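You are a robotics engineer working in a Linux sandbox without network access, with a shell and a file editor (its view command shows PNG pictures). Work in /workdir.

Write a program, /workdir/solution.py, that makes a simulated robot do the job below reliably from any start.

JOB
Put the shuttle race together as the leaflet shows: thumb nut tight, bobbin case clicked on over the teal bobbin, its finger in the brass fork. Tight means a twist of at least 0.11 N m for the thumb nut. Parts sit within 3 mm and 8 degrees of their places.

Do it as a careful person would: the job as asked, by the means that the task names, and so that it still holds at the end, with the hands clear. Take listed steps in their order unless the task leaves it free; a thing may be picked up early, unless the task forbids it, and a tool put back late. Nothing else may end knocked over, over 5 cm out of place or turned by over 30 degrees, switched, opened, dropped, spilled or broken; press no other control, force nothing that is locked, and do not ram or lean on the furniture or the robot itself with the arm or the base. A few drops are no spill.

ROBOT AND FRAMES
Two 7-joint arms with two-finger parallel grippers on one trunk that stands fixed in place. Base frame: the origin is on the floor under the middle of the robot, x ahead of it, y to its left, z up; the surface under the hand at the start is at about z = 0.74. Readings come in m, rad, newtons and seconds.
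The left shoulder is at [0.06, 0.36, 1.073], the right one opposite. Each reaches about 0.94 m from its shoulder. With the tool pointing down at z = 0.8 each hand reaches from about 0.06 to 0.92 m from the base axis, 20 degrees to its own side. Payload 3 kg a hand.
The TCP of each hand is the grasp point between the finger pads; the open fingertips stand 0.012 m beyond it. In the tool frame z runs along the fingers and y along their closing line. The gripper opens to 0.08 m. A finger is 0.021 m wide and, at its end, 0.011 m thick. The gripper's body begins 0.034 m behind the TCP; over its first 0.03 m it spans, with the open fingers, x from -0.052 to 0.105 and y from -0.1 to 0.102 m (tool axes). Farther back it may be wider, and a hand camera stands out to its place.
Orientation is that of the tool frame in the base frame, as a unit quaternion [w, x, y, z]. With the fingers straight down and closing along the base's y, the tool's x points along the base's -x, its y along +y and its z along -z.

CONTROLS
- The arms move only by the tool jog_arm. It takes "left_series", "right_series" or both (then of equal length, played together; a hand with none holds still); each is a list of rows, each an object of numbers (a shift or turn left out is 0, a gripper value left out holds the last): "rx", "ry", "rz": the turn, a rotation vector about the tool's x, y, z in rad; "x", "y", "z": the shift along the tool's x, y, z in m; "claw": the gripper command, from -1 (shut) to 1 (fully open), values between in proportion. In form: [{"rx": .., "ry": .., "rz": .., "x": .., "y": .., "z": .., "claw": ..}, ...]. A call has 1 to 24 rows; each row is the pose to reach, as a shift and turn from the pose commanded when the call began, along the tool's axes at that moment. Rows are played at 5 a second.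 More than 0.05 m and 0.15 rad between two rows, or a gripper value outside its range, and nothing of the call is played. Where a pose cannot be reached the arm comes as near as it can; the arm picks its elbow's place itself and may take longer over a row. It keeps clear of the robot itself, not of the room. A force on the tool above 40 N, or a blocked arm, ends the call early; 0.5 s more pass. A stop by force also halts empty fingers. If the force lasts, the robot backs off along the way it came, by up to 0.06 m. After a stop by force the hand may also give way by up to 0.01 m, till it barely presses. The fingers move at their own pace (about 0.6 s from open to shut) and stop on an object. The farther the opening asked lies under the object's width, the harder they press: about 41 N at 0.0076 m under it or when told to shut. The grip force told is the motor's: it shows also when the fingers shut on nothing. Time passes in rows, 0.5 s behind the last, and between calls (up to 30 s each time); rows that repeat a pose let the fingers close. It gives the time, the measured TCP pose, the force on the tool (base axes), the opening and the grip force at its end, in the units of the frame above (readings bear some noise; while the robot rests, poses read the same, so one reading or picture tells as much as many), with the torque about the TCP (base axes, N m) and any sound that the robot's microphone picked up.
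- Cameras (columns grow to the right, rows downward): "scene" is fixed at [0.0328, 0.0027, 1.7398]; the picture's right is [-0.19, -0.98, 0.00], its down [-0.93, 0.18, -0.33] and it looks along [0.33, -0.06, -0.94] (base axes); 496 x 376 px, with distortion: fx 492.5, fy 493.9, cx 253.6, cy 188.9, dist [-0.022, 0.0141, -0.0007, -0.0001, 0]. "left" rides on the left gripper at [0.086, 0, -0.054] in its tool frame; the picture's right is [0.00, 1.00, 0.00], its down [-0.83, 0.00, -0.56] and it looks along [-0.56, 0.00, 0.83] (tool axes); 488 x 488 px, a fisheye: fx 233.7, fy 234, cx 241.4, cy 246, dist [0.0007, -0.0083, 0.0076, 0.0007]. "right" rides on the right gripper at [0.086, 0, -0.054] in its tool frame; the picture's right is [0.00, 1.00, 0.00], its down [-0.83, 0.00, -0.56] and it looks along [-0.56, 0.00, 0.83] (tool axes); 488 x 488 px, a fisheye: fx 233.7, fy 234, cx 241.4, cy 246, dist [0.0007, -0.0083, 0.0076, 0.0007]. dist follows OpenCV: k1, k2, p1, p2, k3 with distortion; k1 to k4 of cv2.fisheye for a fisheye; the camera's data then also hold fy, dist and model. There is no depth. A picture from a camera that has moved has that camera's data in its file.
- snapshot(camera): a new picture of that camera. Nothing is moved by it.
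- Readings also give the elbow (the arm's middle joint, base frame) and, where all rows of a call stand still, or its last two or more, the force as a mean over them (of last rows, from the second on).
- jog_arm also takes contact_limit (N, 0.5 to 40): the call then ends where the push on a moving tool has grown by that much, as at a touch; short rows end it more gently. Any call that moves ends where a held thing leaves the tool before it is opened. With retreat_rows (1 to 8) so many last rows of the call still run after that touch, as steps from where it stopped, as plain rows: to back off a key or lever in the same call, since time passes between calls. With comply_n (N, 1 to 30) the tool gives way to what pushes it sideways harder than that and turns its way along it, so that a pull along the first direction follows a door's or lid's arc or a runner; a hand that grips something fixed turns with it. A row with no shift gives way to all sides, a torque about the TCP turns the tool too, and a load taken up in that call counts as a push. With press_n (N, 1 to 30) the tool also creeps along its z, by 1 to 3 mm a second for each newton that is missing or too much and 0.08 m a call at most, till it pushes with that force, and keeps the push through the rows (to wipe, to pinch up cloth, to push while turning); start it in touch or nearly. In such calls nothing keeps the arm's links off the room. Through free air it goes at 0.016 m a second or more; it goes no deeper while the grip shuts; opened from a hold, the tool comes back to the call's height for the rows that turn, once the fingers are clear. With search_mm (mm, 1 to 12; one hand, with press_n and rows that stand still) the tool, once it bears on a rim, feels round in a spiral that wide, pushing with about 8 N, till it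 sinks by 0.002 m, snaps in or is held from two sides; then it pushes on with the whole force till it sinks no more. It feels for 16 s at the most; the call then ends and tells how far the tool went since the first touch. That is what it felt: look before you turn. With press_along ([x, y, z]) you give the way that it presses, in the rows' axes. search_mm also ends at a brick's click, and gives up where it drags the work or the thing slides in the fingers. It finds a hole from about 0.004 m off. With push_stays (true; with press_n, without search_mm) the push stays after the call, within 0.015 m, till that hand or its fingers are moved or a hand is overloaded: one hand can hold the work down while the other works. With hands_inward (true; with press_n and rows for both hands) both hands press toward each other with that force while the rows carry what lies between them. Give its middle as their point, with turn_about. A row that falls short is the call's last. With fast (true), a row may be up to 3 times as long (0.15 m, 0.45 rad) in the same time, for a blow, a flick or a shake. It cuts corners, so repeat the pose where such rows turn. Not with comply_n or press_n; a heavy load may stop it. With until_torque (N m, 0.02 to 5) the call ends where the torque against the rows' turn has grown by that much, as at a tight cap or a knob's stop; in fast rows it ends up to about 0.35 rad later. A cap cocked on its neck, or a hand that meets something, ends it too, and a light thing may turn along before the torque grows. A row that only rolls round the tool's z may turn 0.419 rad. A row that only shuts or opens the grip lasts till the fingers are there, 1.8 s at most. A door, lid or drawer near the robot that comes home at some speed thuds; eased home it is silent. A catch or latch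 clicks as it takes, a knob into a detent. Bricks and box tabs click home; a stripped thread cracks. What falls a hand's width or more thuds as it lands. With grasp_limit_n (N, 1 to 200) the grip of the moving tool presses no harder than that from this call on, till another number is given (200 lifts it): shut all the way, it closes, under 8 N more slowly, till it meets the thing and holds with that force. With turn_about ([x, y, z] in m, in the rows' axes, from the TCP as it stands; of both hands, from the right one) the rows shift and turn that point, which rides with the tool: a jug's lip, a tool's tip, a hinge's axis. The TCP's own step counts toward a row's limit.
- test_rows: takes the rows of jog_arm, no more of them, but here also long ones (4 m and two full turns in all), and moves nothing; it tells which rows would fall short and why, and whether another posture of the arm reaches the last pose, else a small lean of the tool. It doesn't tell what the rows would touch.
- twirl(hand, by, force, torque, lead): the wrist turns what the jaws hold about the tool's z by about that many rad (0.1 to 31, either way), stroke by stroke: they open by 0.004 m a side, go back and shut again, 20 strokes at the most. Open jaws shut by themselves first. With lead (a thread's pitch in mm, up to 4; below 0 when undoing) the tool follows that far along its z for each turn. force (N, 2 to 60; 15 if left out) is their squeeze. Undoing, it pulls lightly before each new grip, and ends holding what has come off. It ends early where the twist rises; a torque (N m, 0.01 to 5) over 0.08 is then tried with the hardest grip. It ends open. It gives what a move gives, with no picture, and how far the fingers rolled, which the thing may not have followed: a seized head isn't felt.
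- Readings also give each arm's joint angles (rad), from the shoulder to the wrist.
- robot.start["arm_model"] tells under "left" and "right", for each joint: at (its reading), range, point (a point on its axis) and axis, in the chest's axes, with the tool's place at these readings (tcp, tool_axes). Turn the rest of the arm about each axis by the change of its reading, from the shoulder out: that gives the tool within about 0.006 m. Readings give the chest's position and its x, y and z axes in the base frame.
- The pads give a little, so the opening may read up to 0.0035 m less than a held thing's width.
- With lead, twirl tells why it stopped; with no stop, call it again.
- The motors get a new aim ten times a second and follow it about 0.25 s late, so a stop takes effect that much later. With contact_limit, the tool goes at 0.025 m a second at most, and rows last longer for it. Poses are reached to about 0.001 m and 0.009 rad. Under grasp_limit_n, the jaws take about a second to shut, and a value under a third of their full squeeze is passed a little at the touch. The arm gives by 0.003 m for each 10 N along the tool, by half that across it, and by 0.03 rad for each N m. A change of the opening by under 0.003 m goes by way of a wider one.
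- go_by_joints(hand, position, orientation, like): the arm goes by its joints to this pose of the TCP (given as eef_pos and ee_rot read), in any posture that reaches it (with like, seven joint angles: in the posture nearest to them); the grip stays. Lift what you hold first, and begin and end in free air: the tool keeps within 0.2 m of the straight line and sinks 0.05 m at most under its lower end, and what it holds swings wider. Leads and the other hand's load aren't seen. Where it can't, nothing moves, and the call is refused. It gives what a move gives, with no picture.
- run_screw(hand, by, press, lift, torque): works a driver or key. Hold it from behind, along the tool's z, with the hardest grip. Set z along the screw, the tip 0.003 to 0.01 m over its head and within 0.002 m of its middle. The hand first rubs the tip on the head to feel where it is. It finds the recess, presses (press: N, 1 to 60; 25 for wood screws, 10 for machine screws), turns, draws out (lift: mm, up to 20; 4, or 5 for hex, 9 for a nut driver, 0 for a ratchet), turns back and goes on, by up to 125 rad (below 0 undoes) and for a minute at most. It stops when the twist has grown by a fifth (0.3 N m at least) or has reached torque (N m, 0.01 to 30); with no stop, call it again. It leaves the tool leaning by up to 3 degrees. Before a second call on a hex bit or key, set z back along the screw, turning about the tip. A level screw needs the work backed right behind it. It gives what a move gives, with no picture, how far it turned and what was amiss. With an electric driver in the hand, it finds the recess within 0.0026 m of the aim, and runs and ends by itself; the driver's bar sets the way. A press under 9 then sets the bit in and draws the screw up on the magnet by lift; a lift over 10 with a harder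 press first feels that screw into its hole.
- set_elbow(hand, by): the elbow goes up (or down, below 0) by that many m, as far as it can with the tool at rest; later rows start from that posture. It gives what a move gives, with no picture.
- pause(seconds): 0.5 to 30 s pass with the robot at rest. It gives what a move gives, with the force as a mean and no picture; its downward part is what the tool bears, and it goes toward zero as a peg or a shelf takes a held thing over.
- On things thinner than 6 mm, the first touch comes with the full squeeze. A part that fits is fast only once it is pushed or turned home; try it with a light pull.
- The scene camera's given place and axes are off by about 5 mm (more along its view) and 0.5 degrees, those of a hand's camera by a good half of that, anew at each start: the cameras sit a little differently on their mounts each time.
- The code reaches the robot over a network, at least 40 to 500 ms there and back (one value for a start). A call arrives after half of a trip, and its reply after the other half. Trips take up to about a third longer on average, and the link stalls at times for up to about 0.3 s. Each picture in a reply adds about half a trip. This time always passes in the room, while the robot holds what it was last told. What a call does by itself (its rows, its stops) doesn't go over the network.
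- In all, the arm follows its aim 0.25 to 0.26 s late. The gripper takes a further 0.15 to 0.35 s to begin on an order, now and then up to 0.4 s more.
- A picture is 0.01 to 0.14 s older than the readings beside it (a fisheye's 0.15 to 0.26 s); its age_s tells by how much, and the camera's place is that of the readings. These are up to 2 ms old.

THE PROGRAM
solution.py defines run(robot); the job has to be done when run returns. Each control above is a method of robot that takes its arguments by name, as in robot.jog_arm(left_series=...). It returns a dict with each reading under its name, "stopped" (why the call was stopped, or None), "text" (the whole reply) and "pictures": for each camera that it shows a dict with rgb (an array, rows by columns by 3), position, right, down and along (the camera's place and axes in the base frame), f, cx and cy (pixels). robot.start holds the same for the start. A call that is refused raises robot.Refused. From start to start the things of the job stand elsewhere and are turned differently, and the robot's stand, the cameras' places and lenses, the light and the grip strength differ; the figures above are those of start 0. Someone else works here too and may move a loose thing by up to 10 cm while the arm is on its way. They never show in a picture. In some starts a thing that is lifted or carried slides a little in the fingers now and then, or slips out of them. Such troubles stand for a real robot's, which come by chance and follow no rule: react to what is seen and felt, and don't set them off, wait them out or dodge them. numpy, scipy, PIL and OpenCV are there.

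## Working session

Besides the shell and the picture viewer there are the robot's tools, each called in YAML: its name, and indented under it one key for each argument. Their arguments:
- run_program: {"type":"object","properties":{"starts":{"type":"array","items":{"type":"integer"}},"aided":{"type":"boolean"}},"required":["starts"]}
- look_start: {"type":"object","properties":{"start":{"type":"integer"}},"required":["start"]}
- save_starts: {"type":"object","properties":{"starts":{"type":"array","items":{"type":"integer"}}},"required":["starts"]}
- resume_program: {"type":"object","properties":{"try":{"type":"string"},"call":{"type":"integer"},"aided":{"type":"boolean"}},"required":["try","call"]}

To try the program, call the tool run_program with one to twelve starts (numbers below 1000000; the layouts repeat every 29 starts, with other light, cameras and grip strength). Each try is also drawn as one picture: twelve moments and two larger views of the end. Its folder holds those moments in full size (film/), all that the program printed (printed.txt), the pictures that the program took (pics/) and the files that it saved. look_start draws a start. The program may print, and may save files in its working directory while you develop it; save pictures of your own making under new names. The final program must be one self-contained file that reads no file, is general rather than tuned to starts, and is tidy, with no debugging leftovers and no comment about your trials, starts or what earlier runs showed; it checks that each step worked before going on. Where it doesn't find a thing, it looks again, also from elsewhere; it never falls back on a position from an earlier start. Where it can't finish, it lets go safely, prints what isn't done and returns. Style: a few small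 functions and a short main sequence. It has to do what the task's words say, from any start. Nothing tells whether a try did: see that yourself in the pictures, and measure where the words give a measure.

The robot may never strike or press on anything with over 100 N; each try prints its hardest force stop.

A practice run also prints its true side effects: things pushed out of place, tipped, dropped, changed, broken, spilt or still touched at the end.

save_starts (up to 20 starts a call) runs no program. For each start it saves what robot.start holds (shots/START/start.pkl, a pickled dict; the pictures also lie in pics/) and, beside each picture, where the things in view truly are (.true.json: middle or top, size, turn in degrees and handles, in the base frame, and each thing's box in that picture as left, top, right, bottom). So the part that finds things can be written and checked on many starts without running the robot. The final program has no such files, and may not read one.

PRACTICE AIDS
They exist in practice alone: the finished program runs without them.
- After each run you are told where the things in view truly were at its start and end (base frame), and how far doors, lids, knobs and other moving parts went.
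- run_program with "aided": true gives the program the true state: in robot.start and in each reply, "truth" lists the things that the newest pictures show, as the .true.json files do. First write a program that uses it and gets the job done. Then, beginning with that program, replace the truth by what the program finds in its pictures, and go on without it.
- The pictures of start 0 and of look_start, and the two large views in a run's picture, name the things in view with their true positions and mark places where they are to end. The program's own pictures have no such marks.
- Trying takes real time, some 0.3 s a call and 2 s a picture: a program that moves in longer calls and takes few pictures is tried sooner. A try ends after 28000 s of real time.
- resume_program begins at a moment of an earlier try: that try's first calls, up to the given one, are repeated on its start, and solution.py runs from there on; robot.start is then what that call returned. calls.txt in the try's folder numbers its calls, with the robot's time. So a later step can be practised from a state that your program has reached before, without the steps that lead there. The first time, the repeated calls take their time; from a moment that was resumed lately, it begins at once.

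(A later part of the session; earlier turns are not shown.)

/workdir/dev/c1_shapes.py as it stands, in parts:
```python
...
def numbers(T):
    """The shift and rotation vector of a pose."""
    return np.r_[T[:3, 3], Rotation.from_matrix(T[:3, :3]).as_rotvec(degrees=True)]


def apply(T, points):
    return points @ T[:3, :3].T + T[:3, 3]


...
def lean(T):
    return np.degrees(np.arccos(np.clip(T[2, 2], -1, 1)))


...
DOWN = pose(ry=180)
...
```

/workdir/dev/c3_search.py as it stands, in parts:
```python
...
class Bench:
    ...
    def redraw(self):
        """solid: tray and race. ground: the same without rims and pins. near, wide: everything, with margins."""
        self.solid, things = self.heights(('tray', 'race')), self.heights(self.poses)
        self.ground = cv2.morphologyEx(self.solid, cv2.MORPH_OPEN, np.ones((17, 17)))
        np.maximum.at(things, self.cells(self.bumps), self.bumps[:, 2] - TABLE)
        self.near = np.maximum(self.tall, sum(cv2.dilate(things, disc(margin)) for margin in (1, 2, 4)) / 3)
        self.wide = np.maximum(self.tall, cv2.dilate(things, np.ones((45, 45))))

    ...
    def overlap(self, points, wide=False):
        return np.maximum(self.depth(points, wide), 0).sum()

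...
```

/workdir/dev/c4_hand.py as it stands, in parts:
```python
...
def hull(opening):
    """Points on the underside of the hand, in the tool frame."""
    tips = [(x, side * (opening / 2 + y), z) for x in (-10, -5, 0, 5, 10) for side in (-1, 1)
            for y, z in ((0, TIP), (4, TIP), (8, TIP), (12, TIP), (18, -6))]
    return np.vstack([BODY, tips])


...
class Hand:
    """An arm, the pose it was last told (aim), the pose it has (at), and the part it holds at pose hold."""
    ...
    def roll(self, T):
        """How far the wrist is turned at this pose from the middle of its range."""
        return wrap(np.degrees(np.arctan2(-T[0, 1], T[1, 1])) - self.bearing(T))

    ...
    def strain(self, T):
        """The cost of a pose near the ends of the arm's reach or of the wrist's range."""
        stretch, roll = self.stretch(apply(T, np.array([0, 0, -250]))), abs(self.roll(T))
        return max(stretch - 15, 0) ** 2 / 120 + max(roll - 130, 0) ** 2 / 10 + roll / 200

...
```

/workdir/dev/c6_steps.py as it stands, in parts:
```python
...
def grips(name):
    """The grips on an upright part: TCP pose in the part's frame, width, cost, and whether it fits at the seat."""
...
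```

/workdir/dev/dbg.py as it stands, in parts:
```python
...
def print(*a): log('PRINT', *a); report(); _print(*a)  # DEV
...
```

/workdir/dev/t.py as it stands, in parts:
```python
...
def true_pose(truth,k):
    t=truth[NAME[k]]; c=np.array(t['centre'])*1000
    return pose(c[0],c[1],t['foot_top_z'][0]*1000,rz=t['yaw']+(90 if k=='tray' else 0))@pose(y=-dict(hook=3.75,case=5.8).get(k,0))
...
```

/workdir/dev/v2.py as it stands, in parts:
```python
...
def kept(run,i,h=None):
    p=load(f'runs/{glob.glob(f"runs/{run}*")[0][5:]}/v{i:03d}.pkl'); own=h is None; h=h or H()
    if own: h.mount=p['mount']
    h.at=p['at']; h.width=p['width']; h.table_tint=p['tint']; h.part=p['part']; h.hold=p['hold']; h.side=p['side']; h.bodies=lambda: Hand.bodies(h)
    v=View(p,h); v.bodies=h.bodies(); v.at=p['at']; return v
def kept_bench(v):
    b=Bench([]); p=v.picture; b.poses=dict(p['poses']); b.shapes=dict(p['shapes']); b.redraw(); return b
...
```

```bash
cd /workdir && sed -n 60,200p runs/047_start12/log.txt | cut -c1-240 | grep -v "follow\|ALT"; ls runs/047_start12 | head -20; cat dev/v2.py
```

```text
[32 c148 308s] in hand hook 0.49 [ 2.76 -0.46  1.6  -0.14 -0.96  0.59] 16.5 [0.4 0.6 0.2 2.8 1.2 1. ]
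[32 c151 313s] insert left hook [0.18 0.24] above 6.8 base [ 0.61 -0.05 29.23 -0.1 ] tips 34.8 ('true', array([-2.8, -0.7, 28. , -4. ]), 0)
[33 c154 317s] in hand hook 0.49 [ 2.73 -0.71  1.6  -0.38 -0.84  0.6 ] 16.5 [ 0.3  0.9 -0.3  2.9  0.8  0. ]
[33 c157 322s] insert left hook [-0.39 -0.07] above 6.7 base [-0.15  0.05 29.12 -0.03] tips 34.7 ('true', array([-2.8, -0.7, 28. , -4. ]), 1)
[34 c160 326s] in hand hook 0.49 [ 2.54 -0.56  1.63 -0.46 -0.68  0.39] 16.5 [ 0.3  1.4 -0.7  3.1  0.6  1. ]
[34 c163 331s] insert left hook [ 0.42 -0.27] above 6.2 base [ 1.5  -0.95 28.64  0.3 ] tips 34.2 ('true', array([-0.7, -1.6, 28. , -3. ]), 0)
[35 c166 335s] in hand hook 0.49 [ 2.74 -0.41  1.66  0.08 -0.84  0.68] 16.5 [0.5 0.6 0.1 2.2 1.  0. ]
[35 c169 340s] insert left hook [-0.16  0.58] above 6.8 base [-0.05  0.41 29.23 -0.23] tips 34.8 ('true', array([-2.8, -0.7, 28. , -4. ]), 0)
[36 c172 344s] in hand hook 0.49 [ 2.55 -0.66  1.5  -0.12 -0.5   0.65] 16.5 [ 0.8  1.2 -0.7  2.8  0.6  0. ]
[36 c175 349s] insert left hook [-0.32 -0.62] above 6.9 base [-0.12 -0.82 29.33 -0.22] tips 34.9 ('true', array([-3. , -2.1, 28. , -4. ]), 0)
[37 c178 353s] in hand hook 0.48 [ 2.58 -0.48  1.47 -0.03 -0.63  0.67] 16.5 [0.3 0.9 0.1 2.7 0.7 0. ]
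[37 c181 358s] insert left hook [0.75 0.27] above 6.7 base [ 0.42  0.27 29.13 -0.16] tips 34.7 ('true', array([-2.1, -0. , 28. , -4. ]), 0)
[38 c184 362s] in hand hook 0.48 [ 2.5  -0.41  1.58 -0.3  -0.35  0.39] 16.5 [0.2 1.4 0.3 3.  0.6 0. ]
[38 c187 368s] insert left hook [-0.83  0.34] above 6.9 base [-0.82  1.11 29.33 -0.13] tips 34.9 ('true', array([-3.5,  0.1, 28. , -4. ]), 1)
[38 c187 368s] PRINT Looking again: the hook does not go in.
[40 c200 395s] inspect left hook [(0.47, 0), (0.46, 1), (0.46, 1), (0.37, 5), (0.25, 0)] [-0.2  0.5  0.   1.9  0.   0. ]
[40 c200 395s] located hook [-0.2  0.5  0.   2.2  0.   0. ]
[40 c200 395s] sits hook [-146.91  119.67  -22.   -120.37    0.  ] ('true', array([-145.4,  120.3,    0. , -123. ]), 0)
[40 c200 395s] grip left hook [-0.   6.1 18.5  0. ] 17.4 cost 0.01 0.5 roll 2.28
[41 c203 400s] hover hook 0.49 [-0.13 -0.17  0.16 -0.07 -0.08  0.51]
[42 c209 410s] in hand hook 0.42 [ 0.18 -0.14 -0.34  0.2  -0.25  0.04] 16.0 [-0.4  0.4  0.4  2.1  0.3  0. ]
[42 c209 410s] gripped hook short 0.2 width 16.0 17.4 22.5
[43 c213 423s] in hand hook 0.54 [ 0.15 -0.38 -0.47 -0.1   0.28 -0.43] 16.0 [-0.3 -0.   1.1  2.   0.2  0. ]
[43 c216 429s] insert left hook [0. 0.] above 2.68 base [-0.4  -0.25 24.68  0.03] tips 31.2 ('true', array([ 0.1, -0.9, 24. , -2. ]), 0)
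[44 c219 433s] in hand hook 0.53 [ 0.12 -0.35 -0.43  0.02  0.33 -0.46] 16.0 [ 0.3 -0.6  1.1  2.   0.1  0. ]
[44 c222 439s] insert left hook [-0.07  0.07] above 5.13 base [-0.27 -0.5  27.13  0.01] tips 33.6 ('true', array([ 0.1, -0.9, 27. , -2. ]), 0)
[45 c225 442s] in hand hook 0.53 [ 0.07 -0.34 -0.37 -0.34  0.37 -0.88] 16.0 [-0.5 -0.1  0.3  2.5  0.3  0. ]
[45 c228 448s] insert left hook [ 0.02 -0.2 ] above 5.53 base [ 0.21 -0.85 27.53  0.01] tips 34.0 ('true', array([ 0.8, -1.7, 27. , -2. ]), 0)
[46 c231 452s] in hand hook 0.53 [ 0.09 -0.34 -0.36 -0.31  0.25 -0.93] 16.0 [-0.2  0.1  0.1  2.5  0.2  0. ]
[46 c234 458s] insert left hook [0.18 0.24] above 0.11 base [ 0.47 -0.02 22.11  0.01] tips 28.6 ('true', array([ 0.9, -0.3, 22. , -2. ]), 0)
[48 c242 468s] inspect left hook [(0.49, 0), (0.49, 0), (0.37, 5), (0.36, 4), (0.34, 3)] [-0.4 -0.1 -0.   1.3  0.   0. ]
[48 c242 468s] located hook [-0.4 -0.1 -0.   1.3  0.   0. ]
[48 c242 468s] sits hook [-0.21  0.13  0.   -0.27  0.  ] ('true', array([ 0.9, -0.3, 22. , -2. ]), 0)
[48 c242 468s] sits hook [-0.21  0.13  0.   -0.27  0.  ] ('true', array([ 0.9, -0.3, 22. , -2. ]), 0)
[50 c249 479s] inspect left bobbin [(0.61, 0), (0.61, 0), (0.55, 3), (0.55, 4), (0.55, 4)] [ 0.5 -0.3  0.  -0.   0.   0. ]
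[50 c249 479s] located bobbin [ 0.5 -0.3  0.  -0.   0.   0. ]
[50 c249 479s] sits bobbin [-227.07  104.89  -23.7   -49.53    0.  ] ('true', array([-225.6,  107. ,    0. ,   46. ]), 0)
[50 c249 479s] grip left bobbin [ -0.   0.  15. -80.] 20.2 cost 0.01 0.0 roll 2.25
[51 c253 487s] hover bobbin 0.52 [-0.3  -0.78 -0.23 -0.07  0.03 -0.  ]
[52 c259 496s] in hand bobbin 0.54 [-1.24 -0.05  0.59  0.01  0.11 -0.  ] 18.6 [-0.1 -1.5 -0.6 -0.   0.1  0. ]
[52 c259 496s] gripped bobbin short -0.1 width 18.6 20.2 19.5
[52 c261 510s]   jog stopped in row 14 (left hand): the held thing left the tool; the commanded pose is now the measured one [ 0.87 -7.26  1.6   0.23 -0.02  0.52] {'contact_limit': 8}
[52 c261 510s] PRINT Looking again: stopped in row 14 (left hand): the held thing left the tool; the commanded pose is now the measured one.
[54 c271 523s] inspect left bobbin [(0.2, 37), (0.19, 0), (0.19, 0), (0.17, 11), (0.17, 0)] [ 2.  -2.9 -1.4 -0.  37.1  0. ]
[54 c271 523s] inspect left bobbin [(0.2, 37), (0.19, 0), (0.19, 0), (0.18, 90), (0.17, 11)] [ 2.  -2.9 -1.4 -0.  37.1  0. ]
[57 c281 537s] inspect left bobbin [(0.52, 2), (0.25, 9), (0.16, 0), (0.13, 10), (0.11, 0)] [-0.1 -0.6  0.1 -0.   2.4  0. ]
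[57 c281 537s] located bobbin [-0.1 -0.6  0.1 -0.   2.4  0. ]
[57 c281 537s] sits bobbin [-26.78  11.61   4.44 -49.15   2.39] ('true', array([-25.9,  12.2,  28. ,  66. ]), 0)
[57 c281 537s] grip left bobbin [   0.    0.   15. -110.] 20.2 cost 0.22 0.0 roll -44.09
[58 c285 544s] hover bobbin 0.6 [-0.01 -0.42 -0.09  0.15  0.03 -0.  ]
[59 c291 554s] in hand bobbin 0.51 [-1.1  -0.22 -0.2  -2.17  1.56 -0.01] 19.1 [ 0.7 -0.3  0.4 -0.   4.4  4. ]
[59 c291 554s] gripped bobbin short 0.28 width 19.1 20.2 22.6
[60 c295 560s] in hand bobbin 0.55 [-1.55 -0.2   0.16 -1.59  1.39 -0.  ] 19.1 [-0.2 -0.8 -0.2 -0.   2.1  2. ]
[60 c298 566s] insert left bobbin [0. 0.] above 0.1 base [ -0.23   0.19  33.62 -40.26] tips 37.1 ('true', array([ 0.8,  0.6, 34. , 73. ]), 2)
[62 c307 577s] inspect left bobbin [(0.6, 0), (0.6, 0), (0.46, 11), (0.45, 11), (0.36, 6)] [-0.4 -0.7 -0.3 -0.   0.   0. ]
[62 c307 577s] located bobbin [-0.4 -0.7 -0.3 -0.   0.   0. ]
[62 c307 577s] sits bobbin [-0.56  0.19  0.   -0.04  0.  ] ('true', array([ 0.8,  0.6, 24. , 73. ]), 0)
[62 c307 577s] sits bobbin [-0.56  0.19  0.   -0.04  0.  ] ('true', array([ 0.8,  0.6, 24. , 73. ]), 0)
[62 c309 584s]   SHORT left [705.4 -10.9 811.2] -107.86 [ 0.35  0.96  0.24  1.29 -0.25  0.92 -2.55] : row 1
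[62 c309 584s]   elbow [ 0.14  1.04  0.55  1.27 -0.57  0.99 -2.41] [ 0.35  0.96  0.24  1.29 -0.25  0.92 -2.55] [-1.2 -1.   0.5] 1.5 
[64 c316 591s] inspect left ring [(0.74, 0), (0.74, 0), (0.71, 1), (0.71, 1), (0.71, 1)] [-0.4  0.4  0.   0.3  0.   0. ]
[64 c316 591s] located ring [-0.4  0.4  0.   0.3  0.   0. ]
[64 c316 591s] sits ring [ -80.37 -133.99  -28.     42.84    0.  ] ('true', array([ -81.2, -133.4,    0. ,   42. ]), 0)
[64 c316 591s] grip left ring [  0.   24.8  17.2 -90. ] 13.8 cost 50.96 0.0 roll 75.87
[65 c320 605s] hover ring 0.61 [-0.56 -0.54  0.2  -0.03  0.11 -0.03]
[65 c322 610s] PRINT Looking again: a finger met something beside the ring.
[67 c329 622s] inspect left ring [(0.73, 0), (0.73, 0), (0.71, 0), (0.7, 0), (0.7, 0)] [-0.3  0.4 -0.   0.3  0.   0. ]
[67 c329 622s] located ring [-0.3  0.4 -0.   0.3  0.   0. ]
[67 c329 622s] sits ring [ -80.23 -134.07  -28.     42.85    0.  ] ('true', array([ -81.2, -133.4,    0. ,   42. ]), 0)
[67 c329 622s] grip left ring [  0.    19.9   18.84 -89.51] 13.8 cost 83.57 inf roll 75.69
[68 c333 635s] hover ring 0.63 [-0.33 -0.52 -0.02  0.11  0.01 -0.12]
[68 c335 640s] PRINT Looking again: a finger met something beside the ring.
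[70 c343 653s] inspect left ring [(0.73, 0), (0.73, 0), (0.71, 1), (0.71, 1), (0.71, 1)] [-0.2  0.3 -0.   0.3  0.   0. ]
[70 c343 653s] located ring [-0.2  0.3 -0.   0.3  0.   0. ]
[70 c343 653s] sits ring [ -80.3  -134.21  -28.     42.85    0.  ] ('true', array([ -81.2, -133.4,    0. ,   42. ]), 0)
[70 c343 653s] grip left ring [  0.   -0.   13.2 135. ] 53.8 cost 156.11 0.45 roll -60.03
[71 c347 663s] hover ring 0.64 [-0.03  0.42  0.03  0.31  0.09 -0.11]
[71 c348 665s] PRINT Looking again: a finger met something beside the ring.
[73 c355 674s] inspect left ring [(0.71, 0), (0.7, 0), (0.69, 0), (0.69, 0), (0.68, 0)] [-0.3  0.3 -0.   0.2  0.   0. ]
[73 c355 674s] located ring [-0.3  0.3 -0.   0.2  0.   0. ]
[73 c355 674s] sits ring [ -80.31 -134.15  -28.     42.83    0.  ] ('true', array([ -81.2, -133.4,    0. ,   42. ]), 0)
[73 c355 674s] grip left ring [  0.    23.9   18.84 -89.51] 13.8 cost 220.29 inf roll 75.82
[74 c360 689s] hover ring 0.63 [-0.48 -0.51  0.08 -0.01  0.07 -0.15]
calls.txt
film
film.png
log.txt
pics
printed.txt
solution.py
v001.pkl
v002.pkl
v003.pkl
v004.pkl
v005.pkl
v006.pkl
v007.pkl
v008.pkl
v009.pkl
v010.pkl
v011.pkl
v012.pkl
v013.pkl
from t import *
def kept(run,i,h=None):
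    p=load(f'runs/{glob.glob(f"runs/{run}*")[0][5:]}/v{i:03d}.pkl'); own=h is None; h=h or H()
    if own: h.mount=p['mount']
    h.at=p['at']; h.width=p['width']; h.table_tint=p['tint']; h.part=p['part']; h.hold=p['hold']; h.side=p['side']; h.bodies=lambda: Hand.bodies(h)
    v=View(p,h); v.bodies=h.bodies(); v.at=p['at']; return v
def kept_bench(v):
    b=Bench([]); p=v.picture; b.poses=dict(p['poses']); b.shapes=dict(p['shapes']); b.redraw(); return b
if __name__=='__main__':
    ims=[]; half=float(sys.argv[2])
    for i in sys.argv[3:]:
        v=kept(sys.argv[1],int(i)); ims.append(label(show(v,[],apply(v.hand.at,np.array([0,0,10.])),half,330),i))
    put('view/a.png',grid(ims,4))
def keptp(path,h):
    p=load(path); h.at=p['at']; h.width=p['width']; h.table_tint=p['tint']; h.side=p['side']; return View(p,h)
```

```bash
cd /workdir && sed -n 316,324p runs/047_start12/calls.txt | cut -c1-400; sed -n 171,176p runs/047_start12/log.txt | cut -c1-250; python3 dev/v2.py 047_start12 60 63 64 65 71; cat dev/t.py | head -50
```

```text
316 591.7 s snapshot
317 602.4 s jog_arm
318 604.1 s jog_arm
319 605.4 s pause
320 605.7 s snapshot
321 608.8 s jog_arm
322 610.3 s jog_arm
323 611.5 s jog_arm
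324 617.1 s jog_arm
[64 c316 591s] sits ring [ -80.37 -133.99  -28.     42.84    0.  ] ('true', array([ -81.2, -133.4,    0. ,   42. ]), 0)
[64 c316 591s] grip left ring [  0.   24.8  17.2 -90. ] 13.8 cost 50.96 0.0 roll 75.87
[65 c320 605s]    follow tray 0.58 [-0.41 -0.43  0.03] [-0.4  0.4  0.  -0.7  0.   0. ]
[65 c320 605s] hover ring 0.61 [-0.56 -0.54  0.2  -0.03  0.11 -0.03]
[65 c322 610s] PRINT Looking again: a finger met something beside the ring.
[66 c326 618s]    follow tray 0.62 [ 0.58  0.56 -0.04] [-0.1  1.2  0.  -0.7  0.   0. ]
import sys,glob,pickle,time; sys.path.insert(0,'dev')
for f in sorted(glob.glob('dev/c[0-9]_*.py')): exec(compile(open(f).read(),f,'exec'))
from geo import load,put,grid,gam
NAME=dict(race='shuttle race',hook='shuttle hook',ring='race ring',case='bobbin case',nut='thumb nut',bobbin='teal bobbin',tray='shuttle parts tray')
class H:
    def __init__(s): s.mount=np.eye(4)
def true_pose(truth,k):
    t=truth[NAME[k]]; c=np.array(t['centre'])*1000
    return pose(c[0],c[1],t['foot_top_z'][0]*1000,rz=t['yaw']+(90 if k=='tray' else 0))@pose(y=-dict(hook=3.75,case=5.8).get(k,0))
def show(view,bodies,c,half,n=330,dots=True):
    a=c-view.eye; D=norm(a); a/=D; r=view.given[:3,0]; ex=-r+(r@a)*a; ex/=norm(ex); ey=np.cross(a,ex)
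    g=((np.arange(n)+.5)/n*2-1)*half
    im=gam(cv2.remap(view.picture['rgb'],view.pixels(c+g[None,:,None]*ex+g[:,None,None]*ey).astype(np.float32),None,cv2.INTER_CUBIC),0.75).copy()
    for i,(S,T) in enumerate(bodies if dots else []):
        W=apply(T,visible_edges(S,T,view.eye,bodies[:i]+bodies[i+1:])[:,:3])-view.eye; W=W*(D/(W@a))[:,None]
        for x,y in zip(W@ex,W@ey): cv2.circle(im,(int((x/half+1)*n/2*16-8),int((y/half+1)*n/2*16-8)),12,(255,0,0),-1,cv2.LINE_AA,4)
    return im
def label(im,s):
    cv2.putText(im,s,(3,12),0,0.42,(0,0,0),3,cv2.LINE_AA); cv2.putText(im,s,(3,12),0,0.42,(255,255,0),1,cv2.LINE_AA); return im
np.set_printoptions(precision=2,suppress=True,linewidth=160)
def mk(p,h=None):
    h=h or H(); R=np.eye(4); R[:3,:3]=p['R']; R[:3,3]=p['position']*1000-p['R']@CAMERA; h.at=R; h.side=p['side']; return View(p,h)
def rect(view,T,hx,hy,res):
    X,Y=np.meshgrid(np.arange(hx,-hx,-res)-res/2,np.arange(hy,-hy,-res)-res/2,indexing='ij')
    return cv2.remap(view.picture['rgb'],view.pixels(apply(T,np.stack([X,Y,0*X],-1))).astype(np.float32),None,cv2.INTER_CUBIC)
def start_data(s):
    ps=[load(f'data/{s}/survey{k}.pkl') for k in range(8)]; tr={}; hs=dict(left=H(),right=H())
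    for p in ps: tr.update(p['truth'])
    vs=[mk(p,hs[p['side']]) for p in ps]; g=level_grid((520,0),(70,450),6)
    for h in hs.values(): h.table_tint=np.median(np.vstack([sample(v.tint,v.pixels(g))[v.sharpness(g)>0.03] for v in vs if v.hand is h]),0)
    return vs,tr,hs
def true_ground(tr):
    T=true_pose(tr,'tray')
    def ground(P):
        q=apply(inv(T),P); return TABLE+6*((abs(q[...,0])<95)&(abs(q[...,1])<115))+9*(np.hypot(q[...,0]-44,q[...,1]-48)<22)
    return ground
```

View /workdir/view/a.png

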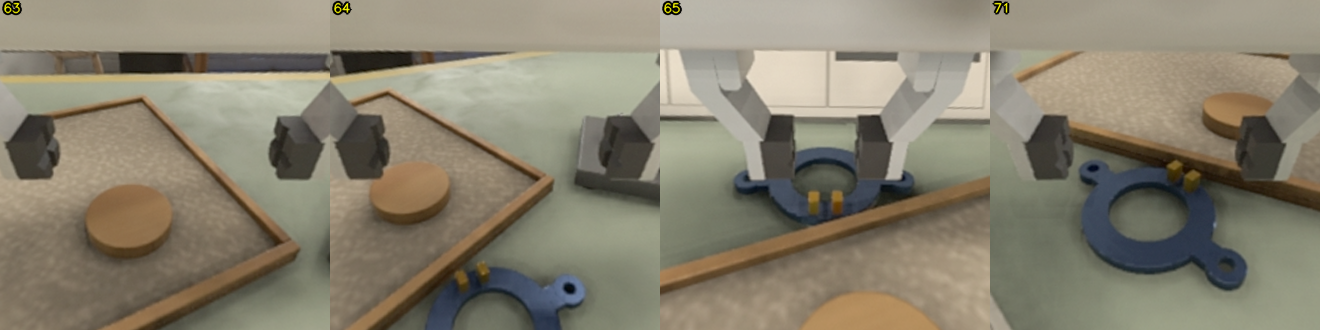

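```bash
cd /workdir && cat > dev/g1.py <<'EOF'
from v2 import *
import sys
class R:
    start={f'{s}_{k}':v for s in('left','right') for k,v in dict(ee_rot=[0,0,1,0],eef_pos=[.5,0,1],gripper_width=.08).items()}
    start.update({'left_joint angles':[0]*7,'right_joint angles':[0]*7,'text':''})
CLOCK=[0,None]; log=lambda *a:None
import t; t.CLOCK=CLOCK; t.log=log
v=kept(sys.argv[1],int(sys.argv[2])); b=kept_bench(v); name=sys.argv[3]
hands=[Hand(R,'left'),Hand(R,'right')]; b.hands=hands
T=b.poses.pop(name) if name in b.poses else true_pose(v.picture['truth'],name); b.redraw()
print(numbers(T), numbers(b.poses['tray']), numbers(inv(b.poses['tray'])@T))
for h in hands:
    rows=[]
    for G,w,c,f in grips(name):
        rows.append((c+h.strain(T@G)+b.overlap(apply(T@G,hull(w+8))), c,h.strain(T@G),b.overlap(apply(T@G,hull(w+8))),norm((T@G)[:2,3]-h.shoulder),norm(apply(T@G,np.array([0,0,-250]))[:2]-h.shoulder),h.roll(T@G),lean(T@G@DOWN),w,*G[:3,3]))
    print(h.side); print(np.array(sorted(rows)[:12]).round(1))
EOF
python3 dev/g1.py 047_start12 65 ring
```

```text
[769.57 -12.62 740.    -0.    -0.    92.25] [663.77 -87.03 740.01   0.    -0.    22.31] [126.13  28.67  -0.01  -0.     0.    69.94]
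left
[[  21.9   10.    11.9    0.   782.7  782.7  -17.5    0.    13.7   39.    -0.    13.2]
 [  33.1    6.2   26.9    0.   801.5  801.5  -60.     0.    53.8    0.    -0.    13.2]
 [  33.4    6.2   27.2    0.   801.5  801.5  120.     0.    53.8   -0.     0.    13.2]
 [  34.5   14.8    0.4   19.3  784.3  732.9   75.7   14.    13.8    0.    19.9   18.8]
 [  34.6   14.8    0.5   19.3  784.3  732.9 -104.3   14.    13.8    0.    19.9   18.8]
 [  40.7    7.8   14.9   18.   786.8  786.8   75.6    0.    13.8    0.    17.    17.2]
 [  40.9    7.8   15.1   18.   786.8  786.8 -104.4    0.    13.8    0.    17.    17.2]
 [  46.2    7.     0.4   38.8  777.6  726.4   76.    14.    13.8    0.    27.7   18.8]
 [  46.4    7.     0.5   38.8  777.6  726.4 -104.    14.    13.8    0.    27.7   18.8]
 [  48.8   10.8    0.4   37.6  780.8  729.6   75.8   14.    13.8    0.    23.9   18.8]
 [  48.9   10.8    0.5   37.6  780.8  729.6 -104.2   14.    13.8    0.    23.9   18.8]
 [  51.     0.    10.6   40.3  780.1  780.1   75.9    0.    13.8    0.    24.8   17.2]]
right
[[ 23.3   6.2  17.    0.  790.  790.  -23.8   0.   53.8  -0.    0.   13.2]
 [ 33.4   7.8   7.6  18.  774.5 774.5 -69.3   0.   13.8   0.   17.   17.2]
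 [ 33.6   7.8   7.8  18.  774.5 774.5 110.7   0.   13.8   0.   17.   17.2]
 [ 34.4  14.8   0.3  19.3 771.9 717.2 -69.4  14.   13.8   0.   19.9  18.8]
 [ 34.6  14.8   0.6  19.3 771.9 717.2 110.6  14.   13.8   0.   19.9  18.8]
 [ 41.7  10.   31.7   0.  806.6 806.6  18.6   0.   13.7  39.    0.   13.2]
 [ 44.9   0.    4.5  40.3 767.4 767.4 -69.6   0.   13.8   0.   24.8  17.2]
 [ 45.1   0.    4.7  40.3 767.4 767.4 110.4   0.   13.8   0.   24.8  17.2]
 [ 46.2   7.    0.3  38.8 764.8 710.3 -69.7  14.   13.8   0.   27.7  18.8]
 [ 46.4   7.    0.6  38.8 764.8 710.3 110.3  14.   13.8   0.   27.7  18.8]
 [ 48.    3.8   5.9  38.3 770.9 770.9 -69.5   0.   13.8   0.   21.   17.2]
 [ 48.2   3.8   6.1  38.3 770.9 770.9 110.5   0.   13.8   0.   21.   17.2]]
```

```bash
cd /workdir && grep -n "bobbin" runs/047_start1/log.txt | grep -v "inspect\|sits" | head -50 | cut -c1-220; grep -n "jog" runs/047_start1/log.txt | head | cut -c1-250
```

```text
15:[16 c62 118s] stock ('hook', array([1. , 0.3])) ('bobbin', array([ 3.5, -2. ])) ('ring', array([-0.7,  0.3])) ('nut', array([-0.8, -0.2])) ('case', array([ 0. , -0.9]))
44:[25 c104 211s] located bobbin [ 0.1  0.5 -0.   0.   0.   0. ]
46:[25 c104 211s] grip right bobbin [  2.    -3.46  18.5  120.  ] 20.2 cost 21.14 0.0 roll 77.8
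47:[26 c107 216s] hover bobbin 0.59 [-0.39  0.31 -0.09  0.13 -0.11  0.  ]
48:[26 c109 220s] PRINT Looking again: a finger met something beside the bobbin.
51:[28 c118 230s] located bobbin [-0.   0.4  0.   0.   0.   0. ]
53:[28 c118 230s] grip right bobbin [-0.  -0.  18.5 20. ] 20.2 cost 40.32 0.0 roll -22.86
55:[29 c122 238s] hover bobbin 0.64 [ 0.7  -0.27 -0.2  -0.01  0.02 -0.  ]
56:[29 c124 243s] PRINT Looking again: a finger met something beside the bobbin.
60:[31 c131 251s] located bobbin [0.4 0.1 0.  0.  0.  0. ]
62:[31 c131 251s] grip right bobbin [  2.05  -3.55  20.14 119.3 ] 20.2 cost 26.03 inf roll 77.62
63:[32 c134 258s] hover bobbin 0.62 [-0.55  0.53 -0.05  0.22 -0.11 -0.  ]
64:[32 c135 262s] PRINT Looking again: a finger met something beside the bobbin.
67:[34 c143 271s] located bobbin [-0.1  0.3  0.   0.   0.   0. ]
69:[34 c143 271s] grip right bobbin [-3.45 -5.98 20.14 59.69] 20.2 cost 30.58 inf roll 17.76
70:[35 c147 278s] hover bobbin 0.52 [ 0.63  0.9  -0.23 -0.17  0.08 -0.  ]
71:[36 c153 288s] in hand bobbin 0.49 [-1.17 -0.06 -0.5   0.38  0.86 -0.09] 16.1 [0.1 0.4 0.7 0.  0.9 0. ]
72:[36 c153 288s] gripped bobbin short 2.15 width 16.1 20.2 0.2
73:[36 c155 292s] PRINT Looking again: the bobbin did not come up.
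76:[38 c163 302s] located bobbin [0.7 0.7 0.  0.  0.  0. ]
78:[38 c163 302s] grip right bobbin [-6.37 -7.59 20.14 49.74] 20.2 cost 42.02 inf roll 8.06
79:[39 c167 308s] hover bobbin 0.54 [ 0.34  0.72 -0.13 -0.09  0.12 -0.  ]
80:[40 c173 317s] in hand bobbin 0.61 [-1.68  0.18  0.22  0.2   1.32 -0.06] 16.4 [ 0.6  1.5 -0.   0.   1.3  0. ]
81:[40 c173 317s] gripped bobbin short 2.75 width 16.4 20.2 0.2
82:[40 c175 320s] PRINT Looking again: the bobbin did not come up.
85:[42 c183 331s] located bobbin [-0.1  0.4  0.   0.   0.   0. ]
87:[42 c183 331s] grip right bobbin [-6.37 -7.59 20.14 49.74] 20.2 cost 36.72 inf roll 8.26
88:[43 c187 337s] hover bobbin 0.54 [ 0.47 -0.08 -0.15 -0.15  0.04 -0.  ]
89:[44 c193 346s] in hand bobbin 0.63 [-1.64 -0.08  0.2   0.31  1.19 -0.07] 16.4 [1.1 1.  0.  0.  1.2 0. ]
90:[44 c193 346s] gripped bobbin short 2.37 width 16.4 20.2 0.2
91:[44 c195 350s] PRINT Looking again: the bobbin did not come up.
94:[46 c203 360s] located bobbin [-0.1  0.7 -0.   0.   0.   0. ]
96:[46 c203 360s] grip right bobbin [-6.37 -7.59 20.14 49.74] 20.2 cost 39.42 inf roll 8.25
97:[47 c207 366s] hover bobbin 0.55 [ 0.59  0.24 -0.1  -0.17 -0.07  0.  ]
98:[48 c213 375s] in hand bobbin 0.63 [-1.54  0.    0.32  0.01  1.27 -0.01] 16.5 [ 0.7  1.4 -0.2  0.   1.3  0. ]
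99:[48 c213 375s] gripped bobbin short 2.49 width 16.5 20.2 0.4
100:[48 c215 379s] PRINT Looking again: the bobbin did not come up.
103:[50 c222 388s] located bobbin [0.1 0.5 0.  0.  0.  0. ]
105:[50 c222 388s] grip right bobbin [-6.37 -7.59 20.14 49.74] 20.2 cost 38.42 inf roll 8.97
106:[51 c226 394s] hover bobbin 0.55 [ 0.41  0.59 -0.12 -0.09  0.05  0.  ]
107:[52 c232 404s] in hand bobbin 0.64 [-1.52 -0.02  0.23  0.12  1.19 -0.03] 16.4 [ 0.8  1.3 -0.1  0.   1.2  0. ]
108:[52 c232 404s] gripped bobbin short 2.47 width 16.4 20.2 0.2
109:[52 c234 407s] PRINT Looking again: the bobbin did not come up.
112:[54 c242 417s] located bobbin [0.4 0.7 0.  0.  0.  0. ]
114:[54 c242 417s] grip right bobbin [-6.37 -7.59 20.14 49.74] 20.2 cost 40.87 inf roll 8.93
115:[55 c245 422s] hover bobbin 0.55 [ 0.43  0.63 -0.11 -0.12 -0.   -0.  ]
116:[56 c251 432s] in hand bobbin 0.6 [-1.46 -0.01 -0.03  0.51  0.89 -0.12] 16.2 [0.6 1.  0.2 0.  1.  0. ]
117:[56 c251 432s] gripped bobbin short 2.28 width 16.2 20.2 0.1
118:[56 c253 436s] PRINT Looking again: the bobbin did not come up.
121:[58 c260 444s] located bobbin [ 0.1  0.5 -0.   0.   0.   0. ]
```

```bash
cd /workdir && grep -n "SHORT\|jog\|PRINT\|elbow" runs/047_start8/log.txt | head -30 | cut -c1-300
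```

```text
4:[10 c38 83s]   SHORT right [404.2  90.6 821.6] 73.66 [ 0.79  0.47  0.13  2.15 -0.1   0.53 -2.  ] : row 1
5:[10 c38 83s]   elbow [ 0.17  0.62  0.73  2.11 -0.69  0.65 -1.61] [ 0.79  0.47  0.13  2.15 -0.1   0.53 -2.  ] [-0.6  0.5  0.4] 2.1 
10:[14 c54 118s]   SHORT left [555.7  79.9 821.2] 75.62 [ 0.65  0.47 -0.13  2.14  0.11  0.53  0.46] : row 1
11:[14 c54 118s]   elbow [ 1.11  0.56 -0.58  2.12  0.54  0.61  0.17] [ 0.65  0.47 -0.13  2.14  0.11  0.53  0.46] [0.1 0.  0.2] 1.7 
70:[37 c158 313s]   SHORT left [ 269.  -331.   811.3] 3.68 [ 1.08  0.89  0.26  1.44 -0.26  0.85 -0.59] : row 1
71:[37 c158 313s]   elbow [ 0.96  0.92  0.41  1.42 -0.42  0.89 -0.51] [ 1.08  0.89  0.26  1.44 -0.26  0.85 -0.59] [0.4 0.4 0. ] 1.4 
82:[43 c178 344s]   SHORT left [ 252.1 -318.1  811. ] 4.18 [ 1.09  0.83  0.25  1.54 -0.26  0.81 -0.57] : row 13 (row 13: the arm would meet the other arm; short by 0.024 m and 0.035 rad)
83:[43 c179 346s]   jog  [57.07 16.05  0.   -0.16  0.04 -4.64] {}
84:[43 c179 346s] PRINT Looking again: the hand did not get where it was sent.
85:[43 c182 351s]   SHORT left [ 270.3 -330.8  810.9] 3.57 [ 1.    0.91  0.35  1.43 -0.36  0.87 -0.53] : row 1
86:[43 c182 351s]   elbow [ 0.93  0.93  0.45  1.43 -0.47  0.89 -0.48] [ 1.    0.91  0.35  1.43 -0.36  0.87 -0.53] [ 0.5  0.3 -0.4] 1.5 
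97:[49 c202 382s]   SHORT left [ 246.1 -322.7  809.7] 4.02 [ 1.02  0.87  0.35  1.51 -0.36  0.84 -0.52] : row 13 (row 13: the arm would meet the robot's body; short by 0.015 m and 0.017 rad)
98:[49 c203 384s]   jog  [50.15 13.2   1.1   0.35  0.07 -3.91] {}
99:[49 c203 384s] PRINT Looking again: the hand did not get where it was sent.
100:[49 c206 389s]   SHORT left [ 268.3 -331.7  811.1] 4.0 [ 1.09  0.88  0.24  1.44 -0.25  0.84 -0.58] : row 1
101:[49 c206 389s]   elbow [ 0.87  0.96  0.54  1.42 -0.57  0.92 -0.42] [ 1.09  0.88  0.24  1.44 -0.25  0.84 -0.58] [ 0.   0.4 -0.2] 1.6 
112:[55 c226 421s]   SHORT left [ 251.4 -318.   811.1] 4.07 [ 1.09  0.83  0.24  1.54 -0.25  0.8  -0.57] : row 13 (row 13: the arm would meet the other arm; short by 0.022 m and 0.035 rad)
113:[55 c228 424s]   jog  [56.91 15.57 -0.2  -0.1  -0.06 -4.48] {}
114:[55 c228 424s] PRINT Looking again: the hand did not get where it was sent.
115:[55 c231 428s]   SHORT left [ 269.2 -331.9  810.7] 3.43 [ 0.99  0.92  0.37  1.42 -0.38  0.88 -0.53] : row 1
116:[55 c231 428s]   elbow [ 0.93  0.94  0.45  1.41 -0.47  0.9  -0.48] [ 0.99  0.92  0.37  1.42 -0.38  0.88 -0.53] [ 0.   0.2 -0.2] 1.3 
127:[61 c250 459s]   SHORT left [ 246.  -324.8  811. ] 3.97 [ 1.    0.87  0.37  1.5  -0.38  0.84 -0.51] : row 13 (row 13: the arm would meet the robot's body; short by 0.015 m and 0.017 rad)
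128:[61 c252 462s]   jog  [48.43 14.41  0.   -0.   -0.   -3.91] {}
129:[61 c252 462s] PRINT Looking again: the hand did not get where it was sent.
130:[61 c255 467s]   SHORT left [ 269.6 -329.9  810.9] 3.76 [ 1.07  0.89  0.27  1.44 -0.27  0.85 -0.58] : row 1
131:[61 c255 467s]   elbow [ 0.86  0.96  0.55  1.42 -0.56  0.92 -0.44] [ 1.07  0.89  0.27  1.44 -0.27  0.85 -0.58] [ 0.3  1.  -0.6] 1.7 
142:[67 c276 500s]   SHORT left [ 249.6 -318.9  809.8] 4.23 [ 1.08  0.84  0.27  1.53 -0.28  0.81 -0.56] : row 13 (row 13: the arm would meet the other arm; short by 0.021 m and 0.035 rad)
143:[67 c278 503s]   jog  [55.19 14.36  0.9   0.    0.   -4.48] {}
144:[67 c278 503s] PRINT Looking again: the hand did not get where it was sent.
145:[67 c281 508s]   SHORT left [ 268.8 -331.7  810.8] 3.45 [ 0.98  0.92  0.38  1.43 -0.39  0.88 -0.52] : row 1
```

```bash
cd /workdir && sed -n 52,100p runs/047_start8/log.txt | cut -c1-260; python3 dev/v2.py 047_start1 45 25 26 29 32 35 36 39 40
```

```text
[29 c121 247s] gripped bobbin short -0.1 width 19.4 20.2 13.4
[30 c125 258s]    follow race 0.46 [ 0.22  0.32 -0.  ] [-0.2 -0.6 -0.  -0.5  0.   0. ]
[30 c125 258s] in hand bobbin 0.56 [-1.28 -0.22  0.79  0.48  0.3   0.02] 19.4 [-0.4 -1.3 -0.3  0.   0.7  0. ]
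[30 c128 264s] insert left bobbin [0. 0.] above 0.0 base [  -0.09   -0.16   34.1  -100.05] tips 37.0 ('true', array([ -0.,  -0.,  34., 117.]), 0)
[30 c128 264s]   ALT bobbin -0.05 -0.69 0.1 -0.11 -1.93 -0.69 -0.21 -0.55 -0.37 -0.23 -0.64 -0.23 0.97 0.0
[31 c133 272s]    follow race 0.54 [ 0.1  -0.44  0.02] [ 0.2 -0.4 -0.  -0.5  0.   0. ]
[32 c137 277s]    follow race 0.48 [-0.29  0.33 -0.04] [-0.1 -0.8 -0.  -0.5  0.   0. ]
[32 c137 277s] inspect left bobbin [(0.34, 0), (0.34, 0), (0.34, 0), (0.32, 7), (0.23, 6)] [-0.1 -0.9 -0.3 -0.   0.   0. ]
[32 c137 277s] inspect left bobbin [(0.34, 0), (0.34, 0), (0.34, 0), (0.32, 7), (0.23, 6)] [-0.1 -0.9 -0.3 -0.   0.   0. ]
[33 c141 284s]    follow race 0.5 [-0.1   0.54 -0.08] [-0.6 -1.  -0.  -0.6  0.   0. ]
[34 c144 289s]    follow race 0.41 [ 0.05 -0.52  0.08] [-0.1 -0.8 -0.  -0.5  0.   0. ]
[35 c148 294s]    follow race 0.48 [0.01 0.31 0.05] [-0.4 -0.9 -0.  -0.5  0.   0. ]
[35 c148 294s] inspect left bobbin [(0.14, 0), (0.11, 25), (0.09, 3), (0.07, 10), (0.06, 25)] [-10.   30.2  -9.7   0.    0.    0. ]
[35 c148 294s] inspect left bobbin [(0.14, 0), (0.12, 94), (0.12, 92), (0.11, 25), (0.09, 3)] [-10.   30.2  -9.7   0.    0.    0. ]
[36 c152 301s]    follow race 0.55 [ 0.15 -0.96 -0.01] [ 0.5 -0.5 -0.  -0.5  0.   0. ]
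[37 c156 306s]    follow race 0.5 [ 0.08  0.33 -0.03] [ 0.2 -0.5 -0.  -0.5  0.   0. ]
[37 c156 306s] inspect left bobbin [(0.12, 5), (0.1, 0), (0.08, 35), (0.08, 26), (0.07, 0)] [ 8.9 -9.3  4.7  0.   5.4  0. ]
[37 c156 306s] inspect left bobbin [(0.12, 5), (0.1, 0), (0.08, 92), (0.08, 94), (0.08, 35)] [ 8.9 -9.3  4.7  0.   5.4  0. ]
[37 c158 313s]   SHORT left [ 269.  -331.   811.3] 3.68 [ 1.08  0.89  0.26  1.44 -0.26  0.85 -0.59] : row 1
[37 c158 313s]   elbow [ 0.96  0.92  0.41  1.42 -0.42  0.89 -0.51] [ 1.08  0.89  0.26  1.44 -0.26  0.85 -0.59] [0.4 0.4 0. ] 1.4 
[38 c160 314s]    follow tray 0.62 [ 1.3  -1.1   0.07] [ 0.3 -0.7 -0.  -0.3  0.   0. ]
[39 c164 320s]    follow tray 0.69 [ 0.29 -0.   -0.06] [ 0.6 -0.7 -0.  -0.3  0.   0. ]
[39 c164 320s] inspect left bobbin [(0.19, 11), (0.17, 0), (0.16, 16), (0.16, 9), (0.14, 0)] [-183.4 -352.5  -24.1    0.    11.5    0. ]
[39 c164 320s] inspect left bobbin [(0.19, 11), (0.17, 0), (0.16, 93), (0.16, 16), (0.16, 9)] [-183.4 -352.5  -24.1    0.    11.5    0. ]
[41 c170 329s] inspect left bobbin [(0.02, 0), (-0.01, 3), (-0.01, 1)] [-109.9   51.1  -24.     0.     0.     0. ]
[41 c170 329s] inspect left bobbin [(0.02, 0), (-0.01, 3), (-0.01, 1)] [-109.9   51.1  -24.     0.     0.     0. ]
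[42 c174 336s]    follow race 0.4 [0.89 0.13 0.3 ] [-0.2  0.3 -0.  -0.2  0.   0. ]
[43 c177 340s]    follow race 0.36 [-0.48 -0.16  0.02] [ 0.1 -0.1 -0.  -0.2  0.   0. ]
[43 c177 340s] inspect left bobbin [(0.02, 0), (-0.01, 1), (-0.01, 2)] [  62.3 -103.6  -24.     0.     0.     0. ]
[43 c177 340s] inspect left bobbin [(0.02, 0), (-0.01, 1), (-0.01, 2)] [  62.3 -103.6  -24.     0.     0.     0. ]
[43 c178 344s]   SHORT left [ 252.1 -318.1  811. ] 4.18 [ 1.09  0.83  0.25  1.54 -0.26  0.81 -0.57] : row 13 (row 13: the arm would meet the other arm; short by 0.024 m and 0.035 rad)
[43 c179 346s]   jog  [57.07 16.05  0.   -0.16  0.04 -4.64] {}
[43 c179 346s] PRINT Looking again: the hand did not get where it was sent.
[43 c182 351s]   SHORT left [ 270.3 -330.8  810.9] 3.57 [ 1.    0.91  0.35  1.43 -0.36  0.87 -0.53] : row 1
[43 c182 351s]   elbow [ 0.93  0.93  0.45  1.43 -0.47  0.89 -0.48] [ 1.    0.91  0.35  1.43 -0.36  0.87 -0.53] [ 0.5  0.3 -0.4] 1.5 
[44 c184 352s]    follow tray 0.63 [-0.31  0.16  0.07] [ 0.3 -0.5 -0.  -0.3  0.   0. ]
[45 c187 356s]    follow tray 0.71 [ 0.17 -0.03 -0.05] [ 0.5 -0.5 -0.  -0.3  0.   0. ]
[45 c187 356s] inspect left bobbin [(0.17, 9), (0.15, 13), (0.15, 0), (0.14, 0), (0.14, 5)] [-183.8 -356.   -15.     0.     9.1    0. ]
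[45 c187 356s] inspect left bobbin [(0.17, 9), (0.15, 13), (0.15, 0), (0.15, 90), (0.14, 88)] [-183.8 -356.   -15.     0.     9.1    0. ]
[47 c194 367s] inspect left bobbin [(0.02, 0), (-0.01, 1), (-0.01, 1)] [-109.9   51.4  -24.     0.     0.     0. ]
[47 c194 367s] inspect left bobbin [(0.02, 0), (-0.01, 1), (-0.01, 1)] [-109.9   51.4  -24.     0.     0.     0. ]
[48 c197 373s]    follow race 0.46 [ 0.68 -1.02  0.04] [ 0.9  0.8 -0.  -0.1  0.   0. ]
[49 c201 378s]    follow race 0.35 [-0.37  0.97  0.02] [ 0.1  0.2 -0.  -0.1  0.   0. ]
[49 c201 378s] inspect left bobbin [(0.02, 0), (-0.01, 3), (-0.01, 2)] [  62.6 -102.9  -24.     0.     0.     0. ]
[49 c201 378s] inspect left bobbin [(0.02, 0), (-0.01, 3), (-0.01, 2)] [  62.6 -102.9  -24.     0.     0.     0. ]
[49 c202 382s]   SHORT left [ 246.1 -322.7  809.7] 4.02 [ 1.02  0.87  0.35  1.51 -0.36  0.84 -0.52] : row 13 (row 13: the arm would meet the robot's body; short by 0.015 m and 0.017 rad)
[49 c203 384s]   jog  [50.15 13.2   1.1   0.35  0.07 -3.91] {}
[49 c203 384s] PRINT Looking again: the hand did not get where it was sent.
[49 c206 389s]   SHORT left [ 268.3 -331.7  811.1] 4.0 [ 1.09  0.88  0.24  1.44 -0.25  0.84 -0.58] : row 1
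```

View /workdir/view/a.png

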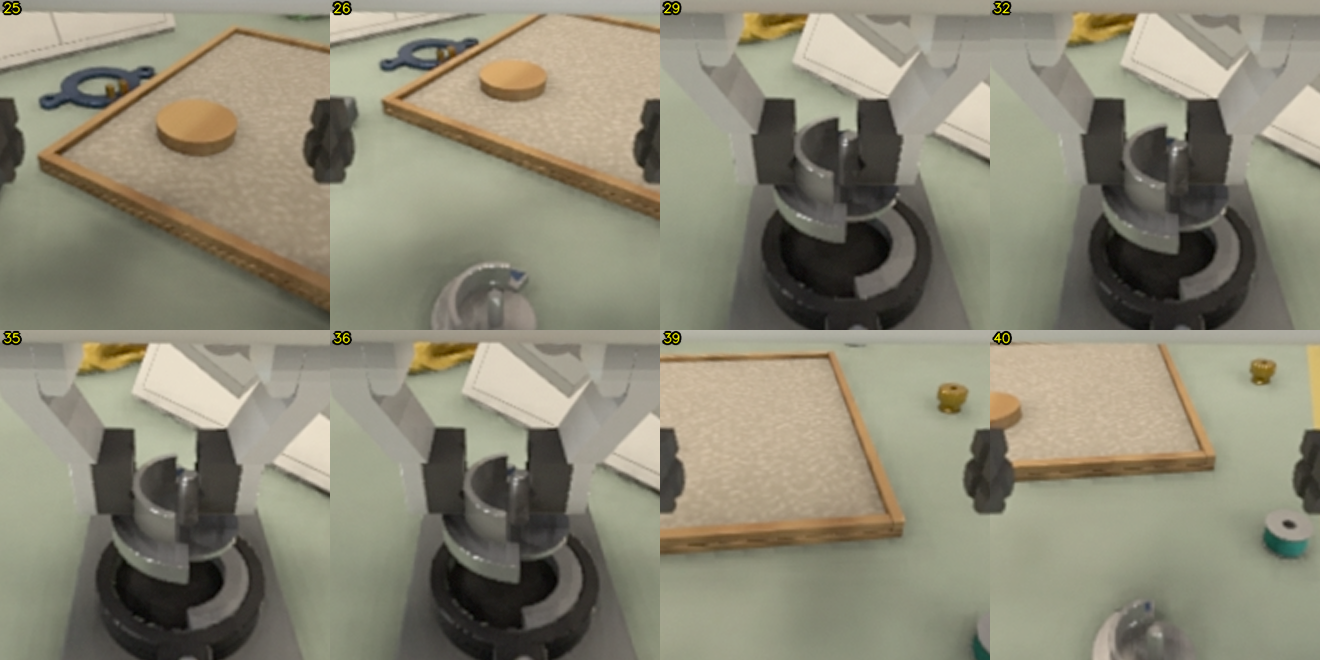

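```bash
cd /workdir && sed -i 's|p=load(f.runs/{glob.glob(f"runs/{run}\*")\[0\]\[5:\]}/v{i:03d}.pkl.)|p=load(f"runs/{run}/v{i:03d}.pkl")|' dev/v2.py && head -3 dev/v2.py && python3 dev/v2.py 047_start1 45 25 26 29 32 35 36 39 40 && python3 dev/g1.py 047_start1 26 bobbin
```

```text
from t import *
def kept(run,i,h=None):
    p=load(f"runs/{run}/v{i:03d}.pkl"); own=h is None; h=h or H()
[ 606.08 -384.51  740.      0.     -0.     -0.13] [ 525.4  -259.7   740.      0.     -0.      0.04] [  80.58 -124.87   -0.     -0.      0.     -0.17]
left
[[ 135.4   17.5  109.2    8.7  914.2  859.3   68.9   14.    20.2   -8.6    5.    20.1]
 [ 135.6   17.5  109.4    8.7  914.2  859.3 -111.1   14.    20.2   -8.6    5.    20.1]
 [ 137.3   17.5  101.2   18.6  913.7  855.1   58.8   14.    20.2   -7.6    6.4   20.1]
 [ 137.6   17.5  101.5   18.6  913.7  855.1 -121.2   14.    20.2   -7.6    6.4   20.1]
 [ 140.3   17.5   97.6   25.2  913.4  853.1   48.7   14.    20.2   -6.4    7.6   20.1]
 [ 140.8   17.5   98.2   25.2  913.4  853.1 -131.3   14.    20.2   -6.4    7.6   20.1]
 [ 141.1   10.5  124.1    6.5  920.7  867.    18.5   14.    20.2   -0.5    2.9   20.1]
 [ 143.5   14.5  108.2   20.9  916.7  858.9   28.5   14.    20.2   -2.4    6.5   20.1]
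 [ 143.7   17.5   98.1   28.1  913.5  853.4   38.5   14.    20.2   -5.     8.6   20.1]
 [ 144.1   10.5  115.6   18.1  920.5  862.7   28.6   14.    20.2   -1.     2.7   20.1]
 [ 144.8   10.5  111.1   23.2  920.4  860.3   38.6   14.    20.2   -1.5    2.5   20.1]
 [ 145.1   14.5  118.8   11.8  924.4  864.3   38.6   14.    20.2    0.5   -0.9   20.1]]
right
[[   7.2    4.     0.2    2.9  546.8  546.8   47.9    0.    20.2   -0.    -4.    15. ]
 [   7.2    7.     0.2    0.   547.   547.    48.2    0.    20.2   -0.    -7.    15. ]
 [   7.3    7.     0.3    0.   548.2  548.2   58.2    0.    20.2    1.2   -6.9   15. ]
 [   7.6    7.     0.6    0.   548.2  548.2 -121.8    0.    20.2    1.2   -6.9   15. ]
 [   7.7    7.5    0.2    0.   546.8  546.8   47.9    0.    20.2   -0.    -4.    18.5]
 [   8.     7.     1.     0.   547.   547.  -131.8    0.    20.2   -0.    -7.    15. ]
 [   8.1    4.     1.1    2.9  546.8  546.8 -132.1    0.    20.2   -0.    -4.    15. ]
 [   8.6    7.5    1.1    0.   546.8  546.8 -132.1    0.    20.2   -0.    -4.    18.5]
 [   8.8    7.5    0.3    1.   547.5  547.5   57.9    0.    20.2    0.7   -3.9   18.5]
 [   8.8    7.     0.3    1.5  549.3  549.3   68.1    0.    20.2    2.4   -6.6   15. ]
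 [   9.     7.     0.6    1.5  549.3  549.3 -111.9    0.    20.2    2.4   -6.6   15. ]
 [   9.1    7.5    0.6    1.   547.5  547.5 -122.1    0.    20.2    0.7   -3.9   18.5]]
```

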